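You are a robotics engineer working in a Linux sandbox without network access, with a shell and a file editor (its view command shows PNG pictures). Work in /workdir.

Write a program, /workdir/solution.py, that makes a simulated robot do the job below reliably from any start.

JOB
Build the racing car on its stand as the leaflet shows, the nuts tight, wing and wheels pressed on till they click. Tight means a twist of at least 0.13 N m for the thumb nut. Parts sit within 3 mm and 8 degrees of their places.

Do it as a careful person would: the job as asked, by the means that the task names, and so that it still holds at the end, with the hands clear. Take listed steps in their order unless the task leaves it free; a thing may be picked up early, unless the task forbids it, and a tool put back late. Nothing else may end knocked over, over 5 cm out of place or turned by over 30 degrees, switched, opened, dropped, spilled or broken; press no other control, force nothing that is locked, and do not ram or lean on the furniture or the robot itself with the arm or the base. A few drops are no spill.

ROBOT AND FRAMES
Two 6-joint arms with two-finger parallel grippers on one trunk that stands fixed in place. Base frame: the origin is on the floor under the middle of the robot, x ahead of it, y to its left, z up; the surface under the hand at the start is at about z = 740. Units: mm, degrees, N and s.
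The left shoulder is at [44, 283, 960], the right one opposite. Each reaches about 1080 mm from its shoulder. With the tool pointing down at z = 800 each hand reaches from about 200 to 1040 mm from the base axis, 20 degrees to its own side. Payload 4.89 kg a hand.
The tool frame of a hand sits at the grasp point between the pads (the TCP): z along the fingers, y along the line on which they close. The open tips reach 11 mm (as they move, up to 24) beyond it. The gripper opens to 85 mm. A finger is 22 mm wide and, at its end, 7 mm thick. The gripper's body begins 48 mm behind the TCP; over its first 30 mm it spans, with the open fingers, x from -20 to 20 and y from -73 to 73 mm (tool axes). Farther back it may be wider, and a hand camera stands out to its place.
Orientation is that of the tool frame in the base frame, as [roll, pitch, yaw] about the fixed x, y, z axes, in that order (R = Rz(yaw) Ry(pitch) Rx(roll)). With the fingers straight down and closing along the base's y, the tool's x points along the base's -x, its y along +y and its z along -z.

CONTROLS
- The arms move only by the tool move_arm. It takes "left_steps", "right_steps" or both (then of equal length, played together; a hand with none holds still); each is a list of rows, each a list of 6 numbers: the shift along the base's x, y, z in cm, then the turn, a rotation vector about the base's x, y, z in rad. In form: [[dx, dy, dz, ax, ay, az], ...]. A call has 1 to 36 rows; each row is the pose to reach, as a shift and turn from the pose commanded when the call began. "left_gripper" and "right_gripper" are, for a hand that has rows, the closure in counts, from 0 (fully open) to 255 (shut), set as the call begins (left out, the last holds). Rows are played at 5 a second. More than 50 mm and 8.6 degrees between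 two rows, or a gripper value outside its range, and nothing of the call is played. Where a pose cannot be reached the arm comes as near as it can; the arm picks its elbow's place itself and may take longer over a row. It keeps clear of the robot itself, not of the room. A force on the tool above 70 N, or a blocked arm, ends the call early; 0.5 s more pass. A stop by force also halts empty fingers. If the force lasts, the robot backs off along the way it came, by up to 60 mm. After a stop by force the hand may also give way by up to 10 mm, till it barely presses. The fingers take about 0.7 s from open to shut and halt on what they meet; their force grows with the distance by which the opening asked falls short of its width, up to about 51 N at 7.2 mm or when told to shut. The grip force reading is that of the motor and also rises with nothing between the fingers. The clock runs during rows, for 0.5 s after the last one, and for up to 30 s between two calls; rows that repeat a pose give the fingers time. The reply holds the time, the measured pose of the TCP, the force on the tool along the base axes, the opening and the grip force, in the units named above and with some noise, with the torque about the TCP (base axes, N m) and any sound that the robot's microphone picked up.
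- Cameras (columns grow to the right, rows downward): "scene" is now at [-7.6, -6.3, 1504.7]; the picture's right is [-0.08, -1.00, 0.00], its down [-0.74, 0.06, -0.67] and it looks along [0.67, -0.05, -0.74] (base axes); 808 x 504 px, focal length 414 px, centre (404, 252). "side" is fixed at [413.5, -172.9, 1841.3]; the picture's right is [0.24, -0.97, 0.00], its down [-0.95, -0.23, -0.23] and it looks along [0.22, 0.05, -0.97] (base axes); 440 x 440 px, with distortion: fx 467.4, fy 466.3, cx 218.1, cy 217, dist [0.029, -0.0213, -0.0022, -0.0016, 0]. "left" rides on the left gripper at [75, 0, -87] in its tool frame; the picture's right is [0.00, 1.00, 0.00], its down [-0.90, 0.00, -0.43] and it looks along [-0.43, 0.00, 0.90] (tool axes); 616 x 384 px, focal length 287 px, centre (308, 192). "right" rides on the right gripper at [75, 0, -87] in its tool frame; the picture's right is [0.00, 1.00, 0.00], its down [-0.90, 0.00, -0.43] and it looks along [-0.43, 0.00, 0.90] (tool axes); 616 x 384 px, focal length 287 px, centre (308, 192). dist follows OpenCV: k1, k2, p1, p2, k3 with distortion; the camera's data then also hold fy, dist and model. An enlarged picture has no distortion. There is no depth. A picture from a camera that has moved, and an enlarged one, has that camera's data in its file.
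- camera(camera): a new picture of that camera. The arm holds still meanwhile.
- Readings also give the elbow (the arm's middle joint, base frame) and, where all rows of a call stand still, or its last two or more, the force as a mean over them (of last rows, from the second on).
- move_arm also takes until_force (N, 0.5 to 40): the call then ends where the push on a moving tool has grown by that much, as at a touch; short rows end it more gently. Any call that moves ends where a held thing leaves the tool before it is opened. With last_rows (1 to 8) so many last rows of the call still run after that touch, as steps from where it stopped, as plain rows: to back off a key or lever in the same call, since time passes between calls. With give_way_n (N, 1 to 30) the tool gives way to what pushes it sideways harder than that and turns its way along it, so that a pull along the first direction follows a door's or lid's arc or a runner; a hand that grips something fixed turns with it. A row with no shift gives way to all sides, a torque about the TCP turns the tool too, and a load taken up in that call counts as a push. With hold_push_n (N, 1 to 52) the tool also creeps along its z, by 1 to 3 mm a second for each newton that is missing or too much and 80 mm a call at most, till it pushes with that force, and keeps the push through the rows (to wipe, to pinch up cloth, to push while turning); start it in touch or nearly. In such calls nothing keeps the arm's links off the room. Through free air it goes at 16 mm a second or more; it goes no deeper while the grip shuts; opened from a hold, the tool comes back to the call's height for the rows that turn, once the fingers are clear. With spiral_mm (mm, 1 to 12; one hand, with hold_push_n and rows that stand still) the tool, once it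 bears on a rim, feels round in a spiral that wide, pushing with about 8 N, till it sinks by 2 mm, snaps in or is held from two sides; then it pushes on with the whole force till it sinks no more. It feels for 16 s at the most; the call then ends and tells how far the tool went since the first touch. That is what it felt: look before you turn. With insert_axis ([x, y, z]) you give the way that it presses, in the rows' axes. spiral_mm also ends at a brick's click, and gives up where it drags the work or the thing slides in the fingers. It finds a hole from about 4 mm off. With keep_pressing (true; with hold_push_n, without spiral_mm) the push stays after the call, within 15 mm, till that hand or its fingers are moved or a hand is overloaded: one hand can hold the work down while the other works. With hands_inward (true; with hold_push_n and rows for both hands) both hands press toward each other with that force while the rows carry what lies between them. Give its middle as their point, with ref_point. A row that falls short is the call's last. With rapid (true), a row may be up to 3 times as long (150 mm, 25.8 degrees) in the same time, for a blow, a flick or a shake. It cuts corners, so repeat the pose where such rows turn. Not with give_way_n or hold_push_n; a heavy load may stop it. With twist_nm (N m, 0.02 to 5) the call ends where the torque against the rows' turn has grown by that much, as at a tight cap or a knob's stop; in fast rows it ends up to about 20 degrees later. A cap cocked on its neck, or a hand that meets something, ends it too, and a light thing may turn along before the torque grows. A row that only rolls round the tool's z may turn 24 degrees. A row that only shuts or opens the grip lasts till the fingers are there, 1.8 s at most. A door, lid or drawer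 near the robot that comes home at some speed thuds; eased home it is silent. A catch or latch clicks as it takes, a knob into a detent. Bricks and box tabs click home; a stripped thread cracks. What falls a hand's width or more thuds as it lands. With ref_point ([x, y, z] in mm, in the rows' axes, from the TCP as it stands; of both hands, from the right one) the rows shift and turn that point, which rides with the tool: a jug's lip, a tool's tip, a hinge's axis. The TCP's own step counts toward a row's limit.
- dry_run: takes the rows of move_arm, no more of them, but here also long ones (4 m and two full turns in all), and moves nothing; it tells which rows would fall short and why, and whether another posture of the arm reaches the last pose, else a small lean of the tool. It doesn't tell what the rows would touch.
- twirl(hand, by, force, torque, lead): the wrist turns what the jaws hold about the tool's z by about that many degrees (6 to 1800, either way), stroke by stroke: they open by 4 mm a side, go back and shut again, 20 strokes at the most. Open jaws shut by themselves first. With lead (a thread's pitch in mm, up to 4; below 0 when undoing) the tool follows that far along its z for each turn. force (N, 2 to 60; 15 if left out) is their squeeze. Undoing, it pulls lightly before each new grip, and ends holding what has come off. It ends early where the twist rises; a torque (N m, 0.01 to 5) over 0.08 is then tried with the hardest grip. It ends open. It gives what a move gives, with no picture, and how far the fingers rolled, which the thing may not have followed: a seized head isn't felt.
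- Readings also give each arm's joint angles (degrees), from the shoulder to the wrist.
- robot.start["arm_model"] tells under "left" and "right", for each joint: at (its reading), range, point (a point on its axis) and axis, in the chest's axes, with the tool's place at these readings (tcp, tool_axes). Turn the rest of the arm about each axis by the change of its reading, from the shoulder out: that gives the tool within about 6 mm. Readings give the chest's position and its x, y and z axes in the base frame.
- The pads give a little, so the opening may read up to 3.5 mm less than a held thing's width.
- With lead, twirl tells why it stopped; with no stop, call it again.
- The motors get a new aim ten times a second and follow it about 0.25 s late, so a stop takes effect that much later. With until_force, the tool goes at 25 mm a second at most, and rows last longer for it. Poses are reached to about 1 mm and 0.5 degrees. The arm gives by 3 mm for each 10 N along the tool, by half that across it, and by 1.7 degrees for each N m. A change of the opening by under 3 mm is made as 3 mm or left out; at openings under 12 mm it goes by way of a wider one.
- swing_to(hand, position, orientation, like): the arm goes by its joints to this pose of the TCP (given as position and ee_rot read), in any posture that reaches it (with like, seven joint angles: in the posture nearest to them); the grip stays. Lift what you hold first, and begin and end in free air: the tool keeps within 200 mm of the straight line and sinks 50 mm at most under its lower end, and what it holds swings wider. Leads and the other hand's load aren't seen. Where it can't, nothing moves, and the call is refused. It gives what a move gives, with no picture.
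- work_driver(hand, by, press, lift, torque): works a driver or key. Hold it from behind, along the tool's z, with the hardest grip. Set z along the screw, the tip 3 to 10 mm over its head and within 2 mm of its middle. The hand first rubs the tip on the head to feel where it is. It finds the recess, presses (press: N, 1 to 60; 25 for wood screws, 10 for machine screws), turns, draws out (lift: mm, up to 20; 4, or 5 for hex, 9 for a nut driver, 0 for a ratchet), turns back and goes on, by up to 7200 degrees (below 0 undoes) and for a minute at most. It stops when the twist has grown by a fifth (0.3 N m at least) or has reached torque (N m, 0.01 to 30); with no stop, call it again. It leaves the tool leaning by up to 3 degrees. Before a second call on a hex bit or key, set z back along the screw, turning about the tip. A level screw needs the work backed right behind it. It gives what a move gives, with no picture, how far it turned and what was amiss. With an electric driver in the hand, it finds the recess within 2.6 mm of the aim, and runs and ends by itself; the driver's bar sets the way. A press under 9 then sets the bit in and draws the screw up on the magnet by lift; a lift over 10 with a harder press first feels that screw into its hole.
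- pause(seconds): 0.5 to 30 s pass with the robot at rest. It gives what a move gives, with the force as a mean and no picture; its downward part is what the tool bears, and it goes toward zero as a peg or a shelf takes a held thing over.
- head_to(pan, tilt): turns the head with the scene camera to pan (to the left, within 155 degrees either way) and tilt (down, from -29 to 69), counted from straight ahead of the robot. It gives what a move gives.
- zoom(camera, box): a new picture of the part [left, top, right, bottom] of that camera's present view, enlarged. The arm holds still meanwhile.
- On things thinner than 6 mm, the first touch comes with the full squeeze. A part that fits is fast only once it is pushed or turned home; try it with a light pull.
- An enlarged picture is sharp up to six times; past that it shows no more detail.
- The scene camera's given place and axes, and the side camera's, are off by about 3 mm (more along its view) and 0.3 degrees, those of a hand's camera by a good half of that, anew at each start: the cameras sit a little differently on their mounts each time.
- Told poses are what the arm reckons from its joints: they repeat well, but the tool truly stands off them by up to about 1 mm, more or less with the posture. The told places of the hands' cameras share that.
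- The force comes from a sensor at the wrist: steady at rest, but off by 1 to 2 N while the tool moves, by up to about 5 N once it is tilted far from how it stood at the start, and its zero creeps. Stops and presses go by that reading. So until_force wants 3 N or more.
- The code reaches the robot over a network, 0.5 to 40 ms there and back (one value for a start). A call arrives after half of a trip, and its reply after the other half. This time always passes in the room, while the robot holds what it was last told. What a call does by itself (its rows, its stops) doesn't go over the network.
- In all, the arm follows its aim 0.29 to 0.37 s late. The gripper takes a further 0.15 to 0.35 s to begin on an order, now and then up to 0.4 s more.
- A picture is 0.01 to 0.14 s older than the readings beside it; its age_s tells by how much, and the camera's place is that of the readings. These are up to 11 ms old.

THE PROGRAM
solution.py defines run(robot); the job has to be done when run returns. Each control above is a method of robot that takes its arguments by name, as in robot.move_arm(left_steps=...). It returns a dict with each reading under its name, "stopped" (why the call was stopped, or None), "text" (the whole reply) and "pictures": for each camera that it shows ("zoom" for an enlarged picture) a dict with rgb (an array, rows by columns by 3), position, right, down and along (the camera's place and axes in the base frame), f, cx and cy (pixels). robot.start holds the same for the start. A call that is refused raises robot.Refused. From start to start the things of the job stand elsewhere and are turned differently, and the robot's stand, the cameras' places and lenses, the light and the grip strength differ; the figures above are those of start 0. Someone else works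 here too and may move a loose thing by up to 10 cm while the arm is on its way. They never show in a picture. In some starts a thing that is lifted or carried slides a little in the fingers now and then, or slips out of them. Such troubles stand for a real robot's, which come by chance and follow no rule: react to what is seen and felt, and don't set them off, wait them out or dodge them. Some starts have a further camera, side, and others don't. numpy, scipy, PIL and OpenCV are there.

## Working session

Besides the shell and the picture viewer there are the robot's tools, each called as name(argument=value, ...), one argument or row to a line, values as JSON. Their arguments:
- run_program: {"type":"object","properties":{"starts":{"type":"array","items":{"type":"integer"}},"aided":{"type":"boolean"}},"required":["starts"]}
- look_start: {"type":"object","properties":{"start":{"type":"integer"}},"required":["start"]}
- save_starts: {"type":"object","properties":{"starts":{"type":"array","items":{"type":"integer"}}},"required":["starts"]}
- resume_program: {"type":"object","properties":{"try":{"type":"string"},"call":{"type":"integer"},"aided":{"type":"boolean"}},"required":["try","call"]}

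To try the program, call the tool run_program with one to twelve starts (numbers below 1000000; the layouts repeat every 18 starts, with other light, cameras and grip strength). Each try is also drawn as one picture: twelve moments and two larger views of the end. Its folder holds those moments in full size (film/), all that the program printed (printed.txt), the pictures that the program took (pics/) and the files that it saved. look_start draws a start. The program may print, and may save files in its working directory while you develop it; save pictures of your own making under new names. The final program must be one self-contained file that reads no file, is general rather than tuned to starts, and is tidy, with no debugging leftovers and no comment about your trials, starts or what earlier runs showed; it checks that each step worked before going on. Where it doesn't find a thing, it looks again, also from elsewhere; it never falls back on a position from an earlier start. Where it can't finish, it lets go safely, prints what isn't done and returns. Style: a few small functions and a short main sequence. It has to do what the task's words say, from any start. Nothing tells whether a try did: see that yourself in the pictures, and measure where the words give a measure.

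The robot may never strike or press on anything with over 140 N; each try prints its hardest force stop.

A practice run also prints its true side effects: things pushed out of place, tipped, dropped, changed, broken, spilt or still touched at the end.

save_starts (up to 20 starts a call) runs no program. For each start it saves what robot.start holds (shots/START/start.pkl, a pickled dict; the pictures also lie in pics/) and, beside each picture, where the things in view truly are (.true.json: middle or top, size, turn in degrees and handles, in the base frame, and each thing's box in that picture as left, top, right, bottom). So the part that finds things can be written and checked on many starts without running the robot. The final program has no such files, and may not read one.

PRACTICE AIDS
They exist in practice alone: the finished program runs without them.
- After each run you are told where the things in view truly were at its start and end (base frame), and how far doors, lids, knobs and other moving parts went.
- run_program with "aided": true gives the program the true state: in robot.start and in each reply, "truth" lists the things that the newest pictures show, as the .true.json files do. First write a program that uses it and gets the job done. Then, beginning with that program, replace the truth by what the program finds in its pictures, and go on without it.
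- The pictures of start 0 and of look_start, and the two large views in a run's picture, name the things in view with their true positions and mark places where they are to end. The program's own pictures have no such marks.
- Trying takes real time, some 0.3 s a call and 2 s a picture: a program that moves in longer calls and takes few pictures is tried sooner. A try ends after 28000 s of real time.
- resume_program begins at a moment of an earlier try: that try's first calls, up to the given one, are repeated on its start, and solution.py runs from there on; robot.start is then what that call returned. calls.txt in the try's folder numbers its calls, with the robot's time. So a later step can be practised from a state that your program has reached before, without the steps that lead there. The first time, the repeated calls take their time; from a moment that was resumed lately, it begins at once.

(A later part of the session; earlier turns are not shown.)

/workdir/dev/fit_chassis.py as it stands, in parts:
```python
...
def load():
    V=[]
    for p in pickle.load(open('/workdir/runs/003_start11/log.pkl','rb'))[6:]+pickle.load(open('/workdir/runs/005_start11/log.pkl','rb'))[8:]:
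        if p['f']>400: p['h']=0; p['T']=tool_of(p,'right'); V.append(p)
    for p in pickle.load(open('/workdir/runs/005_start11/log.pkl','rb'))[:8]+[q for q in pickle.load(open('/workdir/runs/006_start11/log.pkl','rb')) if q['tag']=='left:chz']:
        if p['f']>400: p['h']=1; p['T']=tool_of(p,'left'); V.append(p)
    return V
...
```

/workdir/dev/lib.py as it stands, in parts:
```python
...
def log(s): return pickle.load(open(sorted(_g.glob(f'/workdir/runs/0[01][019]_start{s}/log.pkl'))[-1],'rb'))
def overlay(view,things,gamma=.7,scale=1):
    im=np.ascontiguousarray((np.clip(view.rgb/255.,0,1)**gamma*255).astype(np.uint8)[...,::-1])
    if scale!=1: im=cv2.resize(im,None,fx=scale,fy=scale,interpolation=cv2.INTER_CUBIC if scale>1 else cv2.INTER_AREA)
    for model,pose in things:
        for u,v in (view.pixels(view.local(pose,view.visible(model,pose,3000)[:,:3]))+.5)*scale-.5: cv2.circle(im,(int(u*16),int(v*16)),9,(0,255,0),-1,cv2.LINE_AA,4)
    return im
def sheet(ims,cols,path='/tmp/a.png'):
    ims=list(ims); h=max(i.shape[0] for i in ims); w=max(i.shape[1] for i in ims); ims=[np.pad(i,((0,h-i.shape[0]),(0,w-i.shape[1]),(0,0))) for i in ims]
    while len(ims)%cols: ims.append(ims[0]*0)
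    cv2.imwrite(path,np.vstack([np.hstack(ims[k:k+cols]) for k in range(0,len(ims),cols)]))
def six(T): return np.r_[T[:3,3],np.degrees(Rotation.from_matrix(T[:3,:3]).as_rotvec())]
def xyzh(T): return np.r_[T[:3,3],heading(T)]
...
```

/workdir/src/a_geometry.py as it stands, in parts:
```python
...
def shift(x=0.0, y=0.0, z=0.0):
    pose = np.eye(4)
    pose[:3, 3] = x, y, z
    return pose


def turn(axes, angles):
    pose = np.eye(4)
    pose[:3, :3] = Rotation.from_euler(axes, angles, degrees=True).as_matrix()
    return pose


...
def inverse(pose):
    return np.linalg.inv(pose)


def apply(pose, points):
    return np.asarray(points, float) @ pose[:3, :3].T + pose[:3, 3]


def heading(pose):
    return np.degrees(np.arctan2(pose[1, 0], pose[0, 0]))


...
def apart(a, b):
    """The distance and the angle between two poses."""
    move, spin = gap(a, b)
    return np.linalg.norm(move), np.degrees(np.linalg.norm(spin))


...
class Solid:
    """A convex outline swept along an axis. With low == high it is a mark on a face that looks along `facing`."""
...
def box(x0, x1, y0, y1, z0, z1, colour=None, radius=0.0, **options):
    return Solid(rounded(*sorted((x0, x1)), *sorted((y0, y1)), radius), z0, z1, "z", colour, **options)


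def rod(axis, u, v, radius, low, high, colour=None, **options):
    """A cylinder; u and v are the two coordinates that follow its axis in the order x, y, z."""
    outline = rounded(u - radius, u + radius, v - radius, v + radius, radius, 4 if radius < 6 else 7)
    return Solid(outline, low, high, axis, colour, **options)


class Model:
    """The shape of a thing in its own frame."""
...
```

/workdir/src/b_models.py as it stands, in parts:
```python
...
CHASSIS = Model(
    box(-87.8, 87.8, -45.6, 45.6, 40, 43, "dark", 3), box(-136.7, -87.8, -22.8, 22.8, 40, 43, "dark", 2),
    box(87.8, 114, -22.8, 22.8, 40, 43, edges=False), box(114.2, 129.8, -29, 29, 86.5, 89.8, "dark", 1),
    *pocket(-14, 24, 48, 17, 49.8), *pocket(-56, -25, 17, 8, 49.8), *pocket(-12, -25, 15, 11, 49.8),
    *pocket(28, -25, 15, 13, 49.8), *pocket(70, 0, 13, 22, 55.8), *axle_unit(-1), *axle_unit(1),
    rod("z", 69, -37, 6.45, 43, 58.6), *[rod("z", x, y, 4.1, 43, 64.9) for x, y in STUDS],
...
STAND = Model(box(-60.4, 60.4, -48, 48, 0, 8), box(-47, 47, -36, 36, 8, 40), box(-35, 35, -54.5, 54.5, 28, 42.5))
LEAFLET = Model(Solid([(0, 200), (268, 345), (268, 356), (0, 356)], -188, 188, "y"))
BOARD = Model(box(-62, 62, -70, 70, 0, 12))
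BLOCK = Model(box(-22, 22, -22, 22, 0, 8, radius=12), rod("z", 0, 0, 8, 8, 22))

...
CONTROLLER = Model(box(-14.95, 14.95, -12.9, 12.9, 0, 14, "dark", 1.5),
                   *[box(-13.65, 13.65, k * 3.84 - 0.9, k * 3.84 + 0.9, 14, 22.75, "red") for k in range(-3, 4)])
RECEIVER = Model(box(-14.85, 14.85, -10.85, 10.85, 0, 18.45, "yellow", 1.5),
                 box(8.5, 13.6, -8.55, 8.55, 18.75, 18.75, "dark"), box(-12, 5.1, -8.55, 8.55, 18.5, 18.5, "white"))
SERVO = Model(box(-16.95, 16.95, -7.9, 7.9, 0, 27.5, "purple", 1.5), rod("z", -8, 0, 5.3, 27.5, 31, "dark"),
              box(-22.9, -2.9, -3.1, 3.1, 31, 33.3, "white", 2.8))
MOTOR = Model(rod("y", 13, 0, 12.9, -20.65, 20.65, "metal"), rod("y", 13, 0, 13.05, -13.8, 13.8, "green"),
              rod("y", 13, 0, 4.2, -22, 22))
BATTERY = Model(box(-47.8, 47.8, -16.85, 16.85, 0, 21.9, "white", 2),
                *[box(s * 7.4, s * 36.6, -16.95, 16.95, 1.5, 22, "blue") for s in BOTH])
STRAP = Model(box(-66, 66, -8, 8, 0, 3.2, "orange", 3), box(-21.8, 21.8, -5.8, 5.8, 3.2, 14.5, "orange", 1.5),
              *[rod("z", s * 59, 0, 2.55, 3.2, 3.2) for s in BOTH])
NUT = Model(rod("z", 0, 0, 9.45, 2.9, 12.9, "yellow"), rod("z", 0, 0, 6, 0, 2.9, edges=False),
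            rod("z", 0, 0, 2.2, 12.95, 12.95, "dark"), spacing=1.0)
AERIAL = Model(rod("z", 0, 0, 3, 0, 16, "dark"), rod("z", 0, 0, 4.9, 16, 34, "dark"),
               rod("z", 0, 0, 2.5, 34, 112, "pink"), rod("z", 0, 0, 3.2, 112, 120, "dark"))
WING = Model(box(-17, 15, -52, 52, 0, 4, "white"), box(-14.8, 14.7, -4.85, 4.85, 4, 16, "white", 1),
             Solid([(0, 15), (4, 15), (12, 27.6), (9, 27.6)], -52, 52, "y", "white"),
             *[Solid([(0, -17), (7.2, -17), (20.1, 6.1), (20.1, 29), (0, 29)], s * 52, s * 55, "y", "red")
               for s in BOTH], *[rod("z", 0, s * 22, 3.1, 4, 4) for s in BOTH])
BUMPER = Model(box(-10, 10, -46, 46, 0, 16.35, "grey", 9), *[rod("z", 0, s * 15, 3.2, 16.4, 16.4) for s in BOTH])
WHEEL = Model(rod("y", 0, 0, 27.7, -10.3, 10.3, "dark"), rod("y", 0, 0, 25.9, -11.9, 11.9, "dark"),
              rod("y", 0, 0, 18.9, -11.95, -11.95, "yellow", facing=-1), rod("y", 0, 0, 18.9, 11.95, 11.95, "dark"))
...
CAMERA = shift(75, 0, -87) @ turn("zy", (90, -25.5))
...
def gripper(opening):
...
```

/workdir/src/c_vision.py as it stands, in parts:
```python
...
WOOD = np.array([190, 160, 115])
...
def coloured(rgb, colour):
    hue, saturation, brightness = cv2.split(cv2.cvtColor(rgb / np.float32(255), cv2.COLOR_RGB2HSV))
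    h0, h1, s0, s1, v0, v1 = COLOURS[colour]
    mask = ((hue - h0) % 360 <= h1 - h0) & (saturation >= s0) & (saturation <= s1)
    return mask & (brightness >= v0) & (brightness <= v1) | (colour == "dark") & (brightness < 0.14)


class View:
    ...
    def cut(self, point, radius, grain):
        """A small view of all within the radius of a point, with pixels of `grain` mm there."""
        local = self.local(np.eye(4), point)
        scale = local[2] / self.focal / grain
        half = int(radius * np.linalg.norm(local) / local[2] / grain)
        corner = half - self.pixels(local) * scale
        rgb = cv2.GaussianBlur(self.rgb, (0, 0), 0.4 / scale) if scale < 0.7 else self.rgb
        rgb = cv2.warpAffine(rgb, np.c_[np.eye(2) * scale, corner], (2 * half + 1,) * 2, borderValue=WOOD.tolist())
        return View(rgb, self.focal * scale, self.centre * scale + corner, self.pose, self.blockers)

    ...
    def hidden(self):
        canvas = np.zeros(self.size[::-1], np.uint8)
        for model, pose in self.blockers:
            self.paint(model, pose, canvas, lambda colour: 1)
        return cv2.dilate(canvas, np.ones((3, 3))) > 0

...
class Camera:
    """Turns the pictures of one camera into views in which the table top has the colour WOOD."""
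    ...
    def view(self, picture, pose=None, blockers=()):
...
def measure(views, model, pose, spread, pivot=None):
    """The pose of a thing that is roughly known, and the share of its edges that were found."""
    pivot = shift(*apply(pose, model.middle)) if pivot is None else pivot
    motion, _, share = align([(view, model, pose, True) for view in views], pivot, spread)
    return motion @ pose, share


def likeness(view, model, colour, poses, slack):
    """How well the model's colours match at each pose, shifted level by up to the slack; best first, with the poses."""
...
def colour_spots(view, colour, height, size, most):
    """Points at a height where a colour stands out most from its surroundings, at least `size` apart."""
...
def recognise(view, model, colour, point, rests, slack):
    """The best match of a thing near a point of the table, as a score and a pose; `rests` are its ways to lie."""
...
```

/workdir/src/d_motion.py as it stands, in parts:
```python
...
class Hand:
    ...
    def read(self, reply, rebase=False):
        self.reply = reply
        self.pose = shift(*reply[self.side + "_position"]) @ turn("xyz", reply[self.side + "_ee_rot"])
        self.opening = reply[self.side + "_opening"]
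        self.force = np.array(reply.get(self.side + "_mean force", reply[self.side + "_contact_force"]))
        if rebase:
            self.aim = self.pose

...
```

```bash
cd /workdir && python3 - <<'EOF'
s=open('src/b_models.py').read()
s=s.replace('LEAFLET = Model(Solid([(0, 200), (268, 345), (268, 356), (0, 356)], -188, 188, "y"))','LEAFLET = Model(Solid([(0, 180), (265, 325), (265, 327), (0, 374)], -210, 210, "y", "white"), spacing=8)')
s=s.replace('BLOCK = Model(box(-22, 22, -22, 22, 0, 8, radius=12), rod("z", 0, 0, 8, 8, 22))','BLOCK = Model(rod("z", 0, 0, 27, 0, 10), rod("z", 0, 0, 9, 10, 22))')
open('src/b_models.py','w').write(s)
EOF
cd dev && cat >> lib.py <<'EOF'
TR={'finned controller':(CONTROLLER,'red',180,90,0),'small receiver':(RECEIVER,'yellow',360,90,0),'steering servo':(SERVO,'purple',360,90,3),'car motor':(MOTOR,'green',180,90,0),'car battery':(BATTERY,'blue',180,90,0),'battery strap':(STRAP,'orange',180,90,0),'thumb nut':(NUT,'yellow',10,0,0),'aerial tube':(AERIAL,'pink',360,0,0),'rear wing':(WING,'white',360,90,-6),'front bumper':(BUMPER,'grey',180,90,0),'racing wheel':(WHEEL,'dark',360,180,0)}
def truths(L):
    T=[]
    for p in L:
        for t in p['truth'] or []:
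            if t['name'] in TR and not any(n==t['name'] and np.linalg.norm(P[:2,3]-t['centre'][:2])<15 for n,P in T):
                _,_,_,dy,dx=TR[t['name']]; z={'racing wheel':776,'aerial tube':748}.get(t['name'],740)
                T.append((t['name'],shift(*t['centre'][:2],z)@turn('z',t['yaw']+dy)@shift(dx)))
    return T
EOF
cat > t_det.py <<'EOF'
from lib import *
cal=pickle.load(open('cal2.pkl','rb')); rows=[]
REST={'racing wheel':shift(z=36),'aerial tube':shift(z=8)@turn('y',3)}
for s in map(int,sys.argv[2:]) if sys.argv[2:] else range(18):
    L=log(s); T=truths(L); C=cal[s,'left'][0]; cams={k:Camera() for k in(None,'left','right')}; v=cams[None].view(L[0]); t=time.time()
    Cs=measure([v],CHASSIS,C,(5,5,0,0,0,.3))[0]; v.blockers=[(CHASSIS,Cs)]; LF=likeness(v,LEAFLET,'white',[Cs],150)[0][1]; LF=measure([v],LEAFLET,LF,(10,10,0,0,0,1))[0]; rel=inverse(Cs)@LF
    for k,p in enumerate(L):
        if p['tag'] not in sys.argv[1].split(','): continue
        if p['side']: v=cams[p['side']].view(p,p['tool']@CAMERA@cal[s,p['side']][1],[(gripper(round(p['opening'])),p['tool'])]); K=C
        else: v=cams[None].view(p); K=Cs
        v.blockers+=[(CHASSIS,K),(STAND,K),(LEAFLET,K@rel)]
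        for n,(M,col,per,_,_) in TR.items():
            rest=REST.get(n,np.eye(4)); got=[]
            for pt in colour_spots(v,col,740+apply(rest,M.middle)[2],int(np.clip(M.reach,24,45)),8):
                sc,P=recognise(v,M,col,np.r_[pt[:2],740],[(rest,per)],.5*M.reach+6)
                P=C@inverse(K)@P; near=min([q for q in T if q[0]==n],key=lambda q:apart(q[1],P)[0]); d=apart(near[1],P)[0]; dy=(heading(P)-heading(near[1])+per/2)%per-per/2 if n not in('thumb nut','aerial tube') else 0
                rows.append((s,k,n,sc,d,dy,*P[:2,3]))
    print(s,xyzh(rel),round(time.time()-t),end='; ',flush=True)
pickle.dump(rows,open('/tmp/det.pkl','wb'))
EOF
cat > t_det2.py <<'EOF'
from lib import *
rows=pickle.load(open('/tmp/det.pkl','rb'))
for n in TR:
    R=[r for r in rows if r[2]==n]; good=[r for r in R if r[4]<8 and abs(r[5])<12]; bad=sorted([r for r in R if r not in good],key=lambda r:-r[3])
    best=[]
    for s in sorted({r[0] for r in rows}):
        for nn,P in truths(log(s)):
            if nn==n: best.append((round(float(max([r[3] for r in good if r[0]==s and np.hypot(*(P[:2,3]-r[6:]))<9],default=0)),2),s))
    best.sort(); print(n,'median',best[len(best)//2][0],'low',best[:5],'\n     bad',[(r[0],r[1],round(float(r[3]),2),round(r[4]),round(r[5])) for r in bad[:5]])
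EOF
time python3 t_det.py scenezoom && python3 t_det2.py
```

```text
0 [ 7.83  0.36  0.   -0.11] 16; 1 [10.14 -0.28  0.01  0.34] 18; 2 [-11.27  40.6    0.06  -0.02] 13; 3 [-19.38 105.65   0.01   0.2 ] 14; 4 [ 6.61  0.67  0.01 -0.35] 15; 5 [ 1.91 -0.06  0.   -0.15] 12; 6 [-10.27  43.27   0.04  -2.34] 13; 7 [ 2.9  40.42 -0.03  0.63] 13; 8 [ 2.31  0.06  0.01 -0.08] 16; 9 [ 3.43  1.81  0.   -0.71] 15; 10 [  4.37 113.87  -0.01  -0.84] 15; 11 [6.73 0.   0.01 0.08] 14; 12 [ 9.94 -4.59  0.02  0.6 ] 17; 13 [-18.18  42.98  -0.    -1.22] 14; 14 [4.85 6.33 0.01 1.22] 16; 15 [-19.25  -5.75  -0.04  -2.26] 16; 16 [ -2.18 -22.57  -0.01  -2.4 ] 17; 17 [ 8.02 -5.33  0.   -1.33] 15; finned controller median 0.72 low [(0.0, 2), (0.48, 10), (0.54, 4), (0.59, 15), (0.61, 8)] 
     bad [(8, 2, 0.35, 808, -6), (4, 2, 0.34, 519, 23), (16, 2, 0.31, 518, 34), (8, 2, 0.3, 814, -68), (8, 2, 0.3, 814, -65)]
small receiver median 0.66 low [(0.0, 2), (0.0, 4), (0.0, 15), (0.57, 8), (0.61, 10)] 
     bad [(5, 2, 0.48, 7, -179), (2, 1, 0.46, 1, 180), (2, 2, 0.44, 1, 180), (0, 2, 0.42, 8, 178), (10, 2, 0.34, 209, -127)]
steering servo median 0.69 low [(0.0, 16), (0.63, 15), (0.64, 17), (0.66, 9), (0.67, 12)] 
     bad [(13, 1, 0.36, 3, 179), (5, 2, 0.35, 11, -1), (13, 2, 0.34, 4, 178), (10, 1, 0.0, 10, -19)]
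car motor median 0.65 low [(0.55, 8), (0.58, 3), (0.58, 17), (0.59, 7), (0.6, 0)] 
     bad [(15, 2, 0.45, 702, -42), (14, 2, 0.41, 719, -36), (8, 2, 0.41, 630, 75), (1, 2, 0.4, 845, -80), (1, 2, 0.4, 845, -81)]
car battery median 0.66 low [(0.0, 1), (0.0, 4), (0.0, 6), (0.0, 9), (0.0, 15)] 
     bad [(14, 1, 0.58, 10, 0), (14, 2, 0.58, 10, 0), (14, 2, 0.58, 10, 0), (16, 1, 0.57, 9, 1), (16, 1, 0.57, 9, 1)]
battery strap median 0.86 low [(0.0, 1), (0.76, 11), (0.82, 10), (0.83, 8), (0.84, 3)] 
     bad [(6, 1, 0.75, 11, 0), (12, 1, 0.74, 8, 0), (9, 1, 0.72, 12, -1), (8, 1, 0.69, 9, 0), (0, 1, 0.68, 11, 0)]
thumb nut median 0.75 low [(0.0, 0), (0.0, 1), (0.0, 6), (0.0, 11), (0.48, 4)] 
     bad [(9, 1, 0.47, 122, 0), (9, 1, 0.46, 122, 0), (6, 2, 0.46, 185, 0), (13, 2, 0.44, 184, 0), (10, 2, 0.4, 452, 0)]
aerial tube median 0.38 low [(0.0, 0), (0.0, 2), (0.0, 7), (0.0, 11), (0.0, 12)] 
     bad [(14, 2, 0.53, 14, 0), (12, 2, 0.49, 10, 0), (16, 1, 0.49, 8, 0), (12, 1, 0.48, 10, 0), (12, 1, 0.48, 10, 0)]
rear wing median 0.72 low [(0.64, 4), (0.64, 17), (0.67, 9), (0.69, 6), (0.69, 8)] 
     bad [(7, 2, 0.48, 8, 0), (5, 2, 0.46, 9, -1), (11, 2, 0.46, 9, 0), (10, 2, 0.45, 9, 0), (0, 2, 0.45, 10, 1)]
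front bumper median 0.84 low [(0.0, 2), (0.74, 16), (0.76, 4), (0.76, 7), (0.79, 17)] 
     bad [(6, 1, 0.62, 16, -1), (0, 2, 0.61, 12, 1), (3, 2, 0.6, 351, 28), (0, 2, 0.6, 15, 0), (3, 2, 0.59, 369, 29)]
racing wheel median 0.69 low [(0.0, 0), (0.0, 0), (0.0, 4), (0.0, 8), (0.0, 14)] 
     bad [(0, 1, 0.72, 1, 180), (14, 2, 0.69, 0, 180), (14, 1, 0.69, 0, 180), (14, 2, 0.69, 0, 180), (14, 1, 0.69, 2, -176)]
real	4m27.691s
user	7m30.212s
sys	0m0.707s
```

```bash
cd /workdir/dev && export OMP_NUM_THREADS=1 OPENBLAS_NUM_THREADS=1 && sed -i 's/LF=likeness(v,LEAFLET,.white.,\[Cs\],150)\[0\]\[1\]; LF=measure(\[v\],LEAFLET,LF,(10,10,0,0,0,1))\[0\]/LF=likeness(v,LEAFLET,"white",[Cs@shift(y=y) for y in range(-200,201,10)][20:21],150)[0][1]; LF=measure([v],LEAFLET,Cs@shift(y=(inverse(Cs)@LF)[1,3]),(2,15,0,0,0,.3))[0]/' t_det.py && sed -i 's/r\[4\]<8 and/r[4]<THR and/; s/))<9\]/))<THR]/; s/^rows=pickle/THR=float(sys.argv[1]); rows=pickle/' t_det2.py && python3 t_det2.py 16 | grep -A1 -E "batt|aerial|bumper|wheel" && python3 - <<'EOF'
from lib import *
cal=pickle.load(open('cal2.pkl','rb')); ims=[]
for s in(0,3,6,9,12,14):
    L=log(s); A=[P for n,P in truths(L) if n=='aerial tube'][0]; P=[p for p in L if p['side']=='right' and p['tag'] in('cal','over')]; cam=Camera(); V=[cam.view(p,p['tool']@CAMERA@cal[s,'right'][1],[(gripper(round(p['opening'])),p['tool'])]) for p in P]
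    P=A
    for sp in((2,2,0,0,0,0),(3,3,0,4,4,0),(1,1,1,1,1,0)): P,sh=measure(V,AERIAL,P,sp,pivot=P)
    print(s,six(inverse(A)@P),sh)
    for v in V[5:7]:
        c=v.cut(apply(P,AERIAL.middle),62,.4); ims.append(cv2.resize(overlay(c,[(AERIAL,P)],.8),(310,310)))
sheet(ims,6)
EOF
```

```text
car battery median 0.66 low [(0.0, 1), (0.0, 4), (0.0, 9), (0.0, 17), (0.31, 15)] 
     bad [(12, 1, 0.48, 17, 0), (1, 1, 0.47, 20, 1), (1, 1, 0.47, 20, 1), (1, 2, 0.47, 20, 1), (1, 2, 0.47, 20, 1)]
battery strap median 0.86 low [(0.0, 1), (0.76, 11), (0.82, 10), (0.83, 8), (0.84, 3)] 
     bad [(3, 1, 0.61, 24, 0), (3, 2, 0.6, 24, 0), (17, 1, 0.57, 19, 0), (11, 1, 0.56, 29, 0), (17, 2, 0.52, 25, 1)]
--
aerial tube median 0.43 low [(0.37, 8), (0.38, 15), (0.4, 6), (0.4, 17), (0.41, 0)] 
     bad [(15, 1, 0.21, 310, 0), (0, 1, 0.0, 348, 0), (0, 2, 0.0, 349, 0), (1, 1, 0.0, 197, 0), (1, 2, 0.0, 197, 0)]
--
front bumper median 0.84 low [(0.0, 2), (0.74, 16), (0.76, 4), (0.76, 7), (0.79, 17)] 
     bad [(3, 2, 0.6, 351, 28), (3, 2, 0.59, 369, 29), (3, 2, 0.56, 339, 29), (3, 2, 0.56, 391, 29), (3, 2, 0.56, 339, 28)]
racing wheel median 0.69 low [(0.0, 0), (0.0, 0), (0.0, 4), (0.0, 8), (0.0, 14)] 
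     bad [(0, 1, 0.72, 1, 180), (14, 2, 0.69, 0, 180), (14, 1, 0.69, 0, 180), (14, 2, 0.69, 0, 180), (14, 1, 0.69, 2, -176)]
0 [ 0.25  0.1  -0.51 -0.26 -0.25 -0.  ] 0.524829503876332
3 [ 0.38  1.09 -0.38  0.87 -0.75 -0.  ] 0.4576591558475243
6 [-0.94 -0.89  0.07 -1.35  0.43 -0.  ] 0.39890472965683627
9 [ 1.55  0.65 -0.78  0.09 -1.14 -0.  ] 0.4886000850710311
12 [-0.04 -1.23 -0.13 -1.01  0.07 -0.  ] 0.376687153001026
14 [-0.01 -0.28 -0.49  0.54  0.22 -0.  ] 0.38840634928129253
```

View /tmp/a.png

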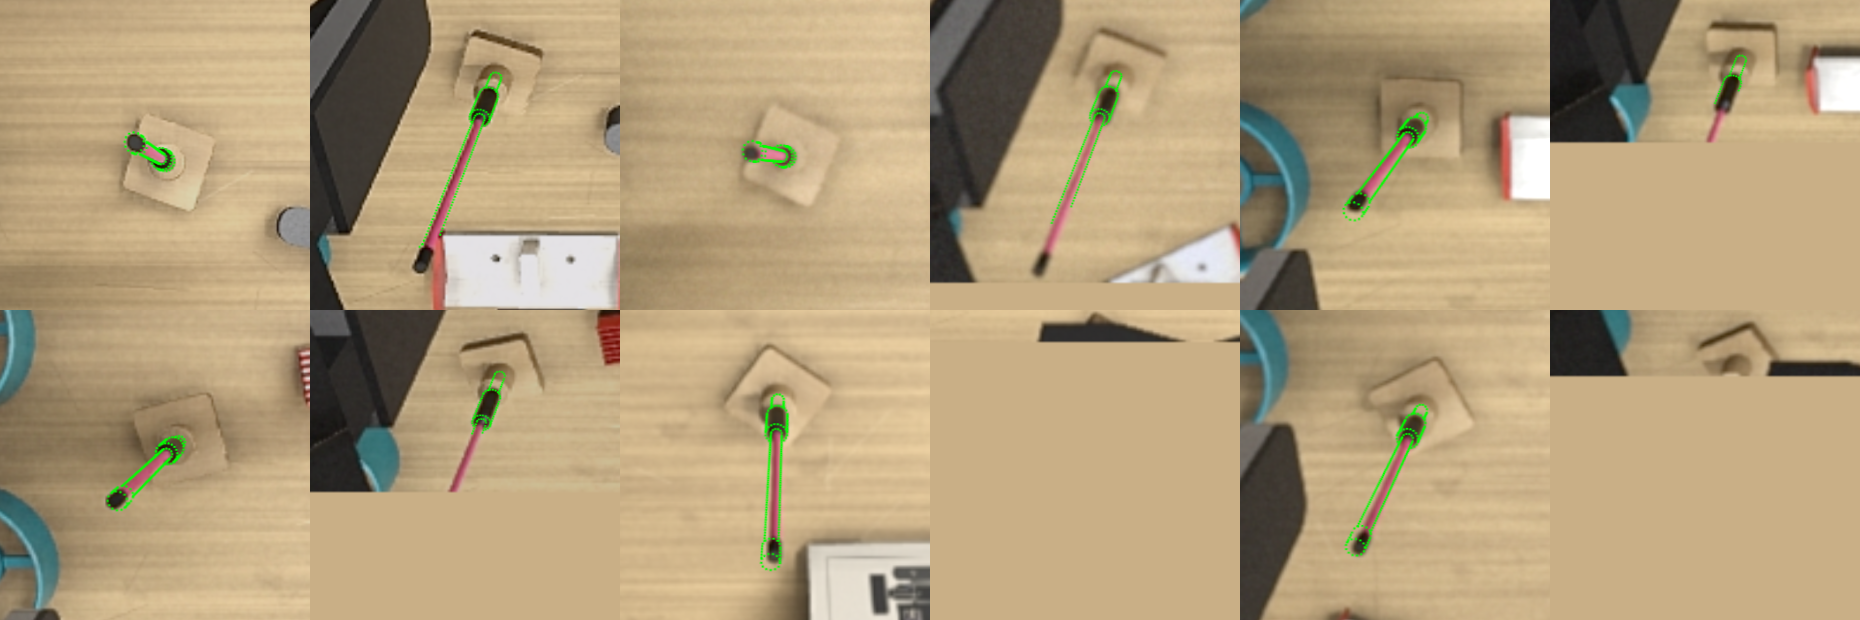

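```bash
cd /workdir && python3 - <<'EOF'
s=open('src/b_models.py').read()
s=s.replace('rod("z", 0, 0, 2.5, 34, 112, "pink"), rod("z", 0, 0, 3.2, 112, 120, "dark"))','rod("z", 0, 0, 1.9, 34, 112, "pink"), rod("z", 0, 0, 2.5, 112, 120, "dark"))')
s=s.replace('AERIAL = Model(rod("z", 0, 0, 3, 0, 16, "dark"),','AERIAL = Model(rod("z", 0, 0, 3, 0, 16),')
open('src/b_models.py','w').write(s)
s=open('src/c_vision.py').read()
s=s.replace("borderValue=WOOD.tolist())","borderValue=(-1, -1, -1))")
s=s.replace("        canvas = np.zeros(self.size[::-1], np.uint8)\n","        canvas = np.uint8(self.rgb[..., 0] < 0)\n")
s=s.replace("cv2.cvtColor(rgb / np.float32(255)","cv2.cvtColor(np.maximum(rgb, 0) / np.float32(255)")
open('src/c_vision.py','w').write(s)
EOF
cd dev; export OMP_NUM_THREADS=1 OPENBLAS_NUM_THREADS=1; sed -i "s/shift(z=8)@turn('y',3)/shift(z=8)/; s/'pink',360/'pink',10/" t_det.py lib.py; sed -i "s#'/tmp/det.pkl','wb'#f'/tmp/det{sys.argv[2]}.pkl','wb'#" t_det.py; sed -i "s#rows=pickle.load(open('/tmp/det.pkl','rb'))#rows=sum([pickle.load(open(f'/tmp/det{k}.pkl','rb')) for k in (0,9)],[])#" t_det2.py; python3 t_det.py over 0 1 2 3 4 5 6 7 8 & python3 t_det.py over 9 10 11 12 13 14 15 16 17; wait; echo; python3 t_det2.py 5
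```

```text
0 [ 6.69  0.11  0.   -0.05] 21; 9 [ 2.83 -0.67  0.   -0.22] 22; 1 [7.92 0.43 0.01 0.13] 21; 10 [  2.95 110.78   0.    -0.24] 22; 2 [-8.58 37.53 -0.04 -0.  ] 20; 11 [5.52 0.3  0.01 0.03] 21; 3 [ -2.37 102.08   0.     0.1 ] 20; 12 [ 7.13 -2.43  0.01  0.15] 21; 4 [ 4.14 -0.76  0.   -0.08] 20; 13 [-0.5  34.29 -0.   -0.11] 22; 5 [ 1.68 -0.49  0.01 -0.07] 19; 14 [ 3.53 10.4   0.    0.42] 19; 6 [-2.84 32.31  0.   -0.18] 21; 15 [ -4.48 -19.31  -0.02   0.08] 18; 7 [ 2.44 42.09  0.    0.3 ] 22; 16 [ -3.04 -31.45  -0.    -0.66] 20; 17 [  5.04 -10.69   0.    -0.24] 22; 8 [ 1.94 -0.22  0.01 -0.03] 26; 
finned controller median 0.61 low [(0.0, 10), (0.44, 2), (0.49, 14), (0.53, 7), (0.55, 16)] 
     bad [(16, 28, 0.44, 3, 83), (4, 28, 0.4, 3, -12), (12, 28, 0.37, 4, -89), (10, 11, 0.36, 2, 89), (7, 11, 0.31, 3, -87)]
small receiver median 0.57 low [(0.0, 2), (0.0, 4), (0.0, 12), (0.0, 15), (0.53, 5)] 
     bad [(17, 28, 0.51, 199, 98), (17, 28, 0.5, 199, 98), (15, 28, 0.46, 270, 135), (15, 28, 0.45, 270, -46), (1, 28, 0.44, 211, 4)]
steering servo median 0.72 low [(0.0, 2), (0.65, 14), (0.67, 10), (0.7, 0), (0.7, 5)] 
     bad [(17, 15, 0.64, 4, 14), (2, 24, 0.0, 9, -141), (6, 11, 0.0, 3, -15), (7, 11, 0.0, 10, -73), (10, 11, 0.0, 32, 71)]
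car motor median 0.63 low [(0.5, 3), (0.53, 0), (0.57, 9), (0.58, 2), (0.58, 7)] 
     bad [(15, 24, 0.5, 7, 2), (11, 24, 0.5, 25, 2), (6, 15, 0.46, 8, -3), (9, 24, 0.37, 15, -3), (5, 28, 0.35, 2, -29)]
car battery median 0.76 low [(0.0, 6), (0.0, 15), (0.57, 4), (0.66, 1), (0.66, 5)] 
     bad [(9, 11, 0.62, 6, 0), (6, 11, 0.58, 13, 0), (6, 11, 0.58, 13, 0), (2, 11, 0.47, 153, 31), (7, 11, 0.47, 334, -85)]
battery strap median 0.82 low [(0.0, 1), (0.48, 9), (0.56, 11), (0.57, 16), (0.67, 0)] 
     bad [(2, 11, 0.79, 6, 0), (8, 11, 0.74, 6, 0), (5, 11, 0.71, 9, 0), (4, 11, 0.59, 24, 1), (5, 11, 0.59, 29, 1)]
thumb nut median 0.71 low [(0.0, 0), (0.0, 0), (0.0, 5), (0.0, 6), (0.0, 11)] 
     bad [(11, 28, 0.52, 228, 0), (15, 28, 0.5, 508, 0), (15, 28, 0.5, 508, 0), (17, 28, 0.49, 229, 0), (9, 11, 0.48, 7, 0)]
aerial tube median 0.49 low [(0.0, 1), (0.0, 2), (0.0, 3), (0.0, 8), (0.0, 9)] 
     bad [(0, 15, 0.0, 357, 0), (3, 15, 0.0, 258, 0), (3, 28, 0.0, 222, 0), (6, 28, 0.0, 302, 0), (7, 24, 0.0, 294, 0)]
rear wing median 0.67 low [(0.46, 4), (0.56, 10), (0.57, 14), (0.63, 15), (0.65, 17)] 
     bad [(15, 11, 0.58, 5, 0), (2, 24, 0.52, 10, 180), (2, 28, 0.51, 11, -1), (5, 24, 0.49, 9, 0), (2, 24, 0.49, 12, 0)]
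front bumper median 0.86 low [(0.67, 10), (0.69, 7), (0.74, 3), (0.79, 12), (0.8, 16)] 
     bad [(13, 24, 0.72, 6, 0), (11, 24, 0.71, 7, 0), (13, 24, 0.67, 9, 0), (17, 28, 0.64, 9, 0), (16, 24, 0.64, 5, 0)]
racing wheel median 0.69 low [(0.0, 0), (0.0, 2), (0.54, 13), (0.56, 5), (0.59, 10)] 
     bad [(2, 15, 0.75, 0, -180), (8, 11, 0.74, 1, 180), (9, 15, 0.73, 1, 180), (8, 11, 0.72, 1, 180), (3, 15, 0.71, 0, 180)]
```

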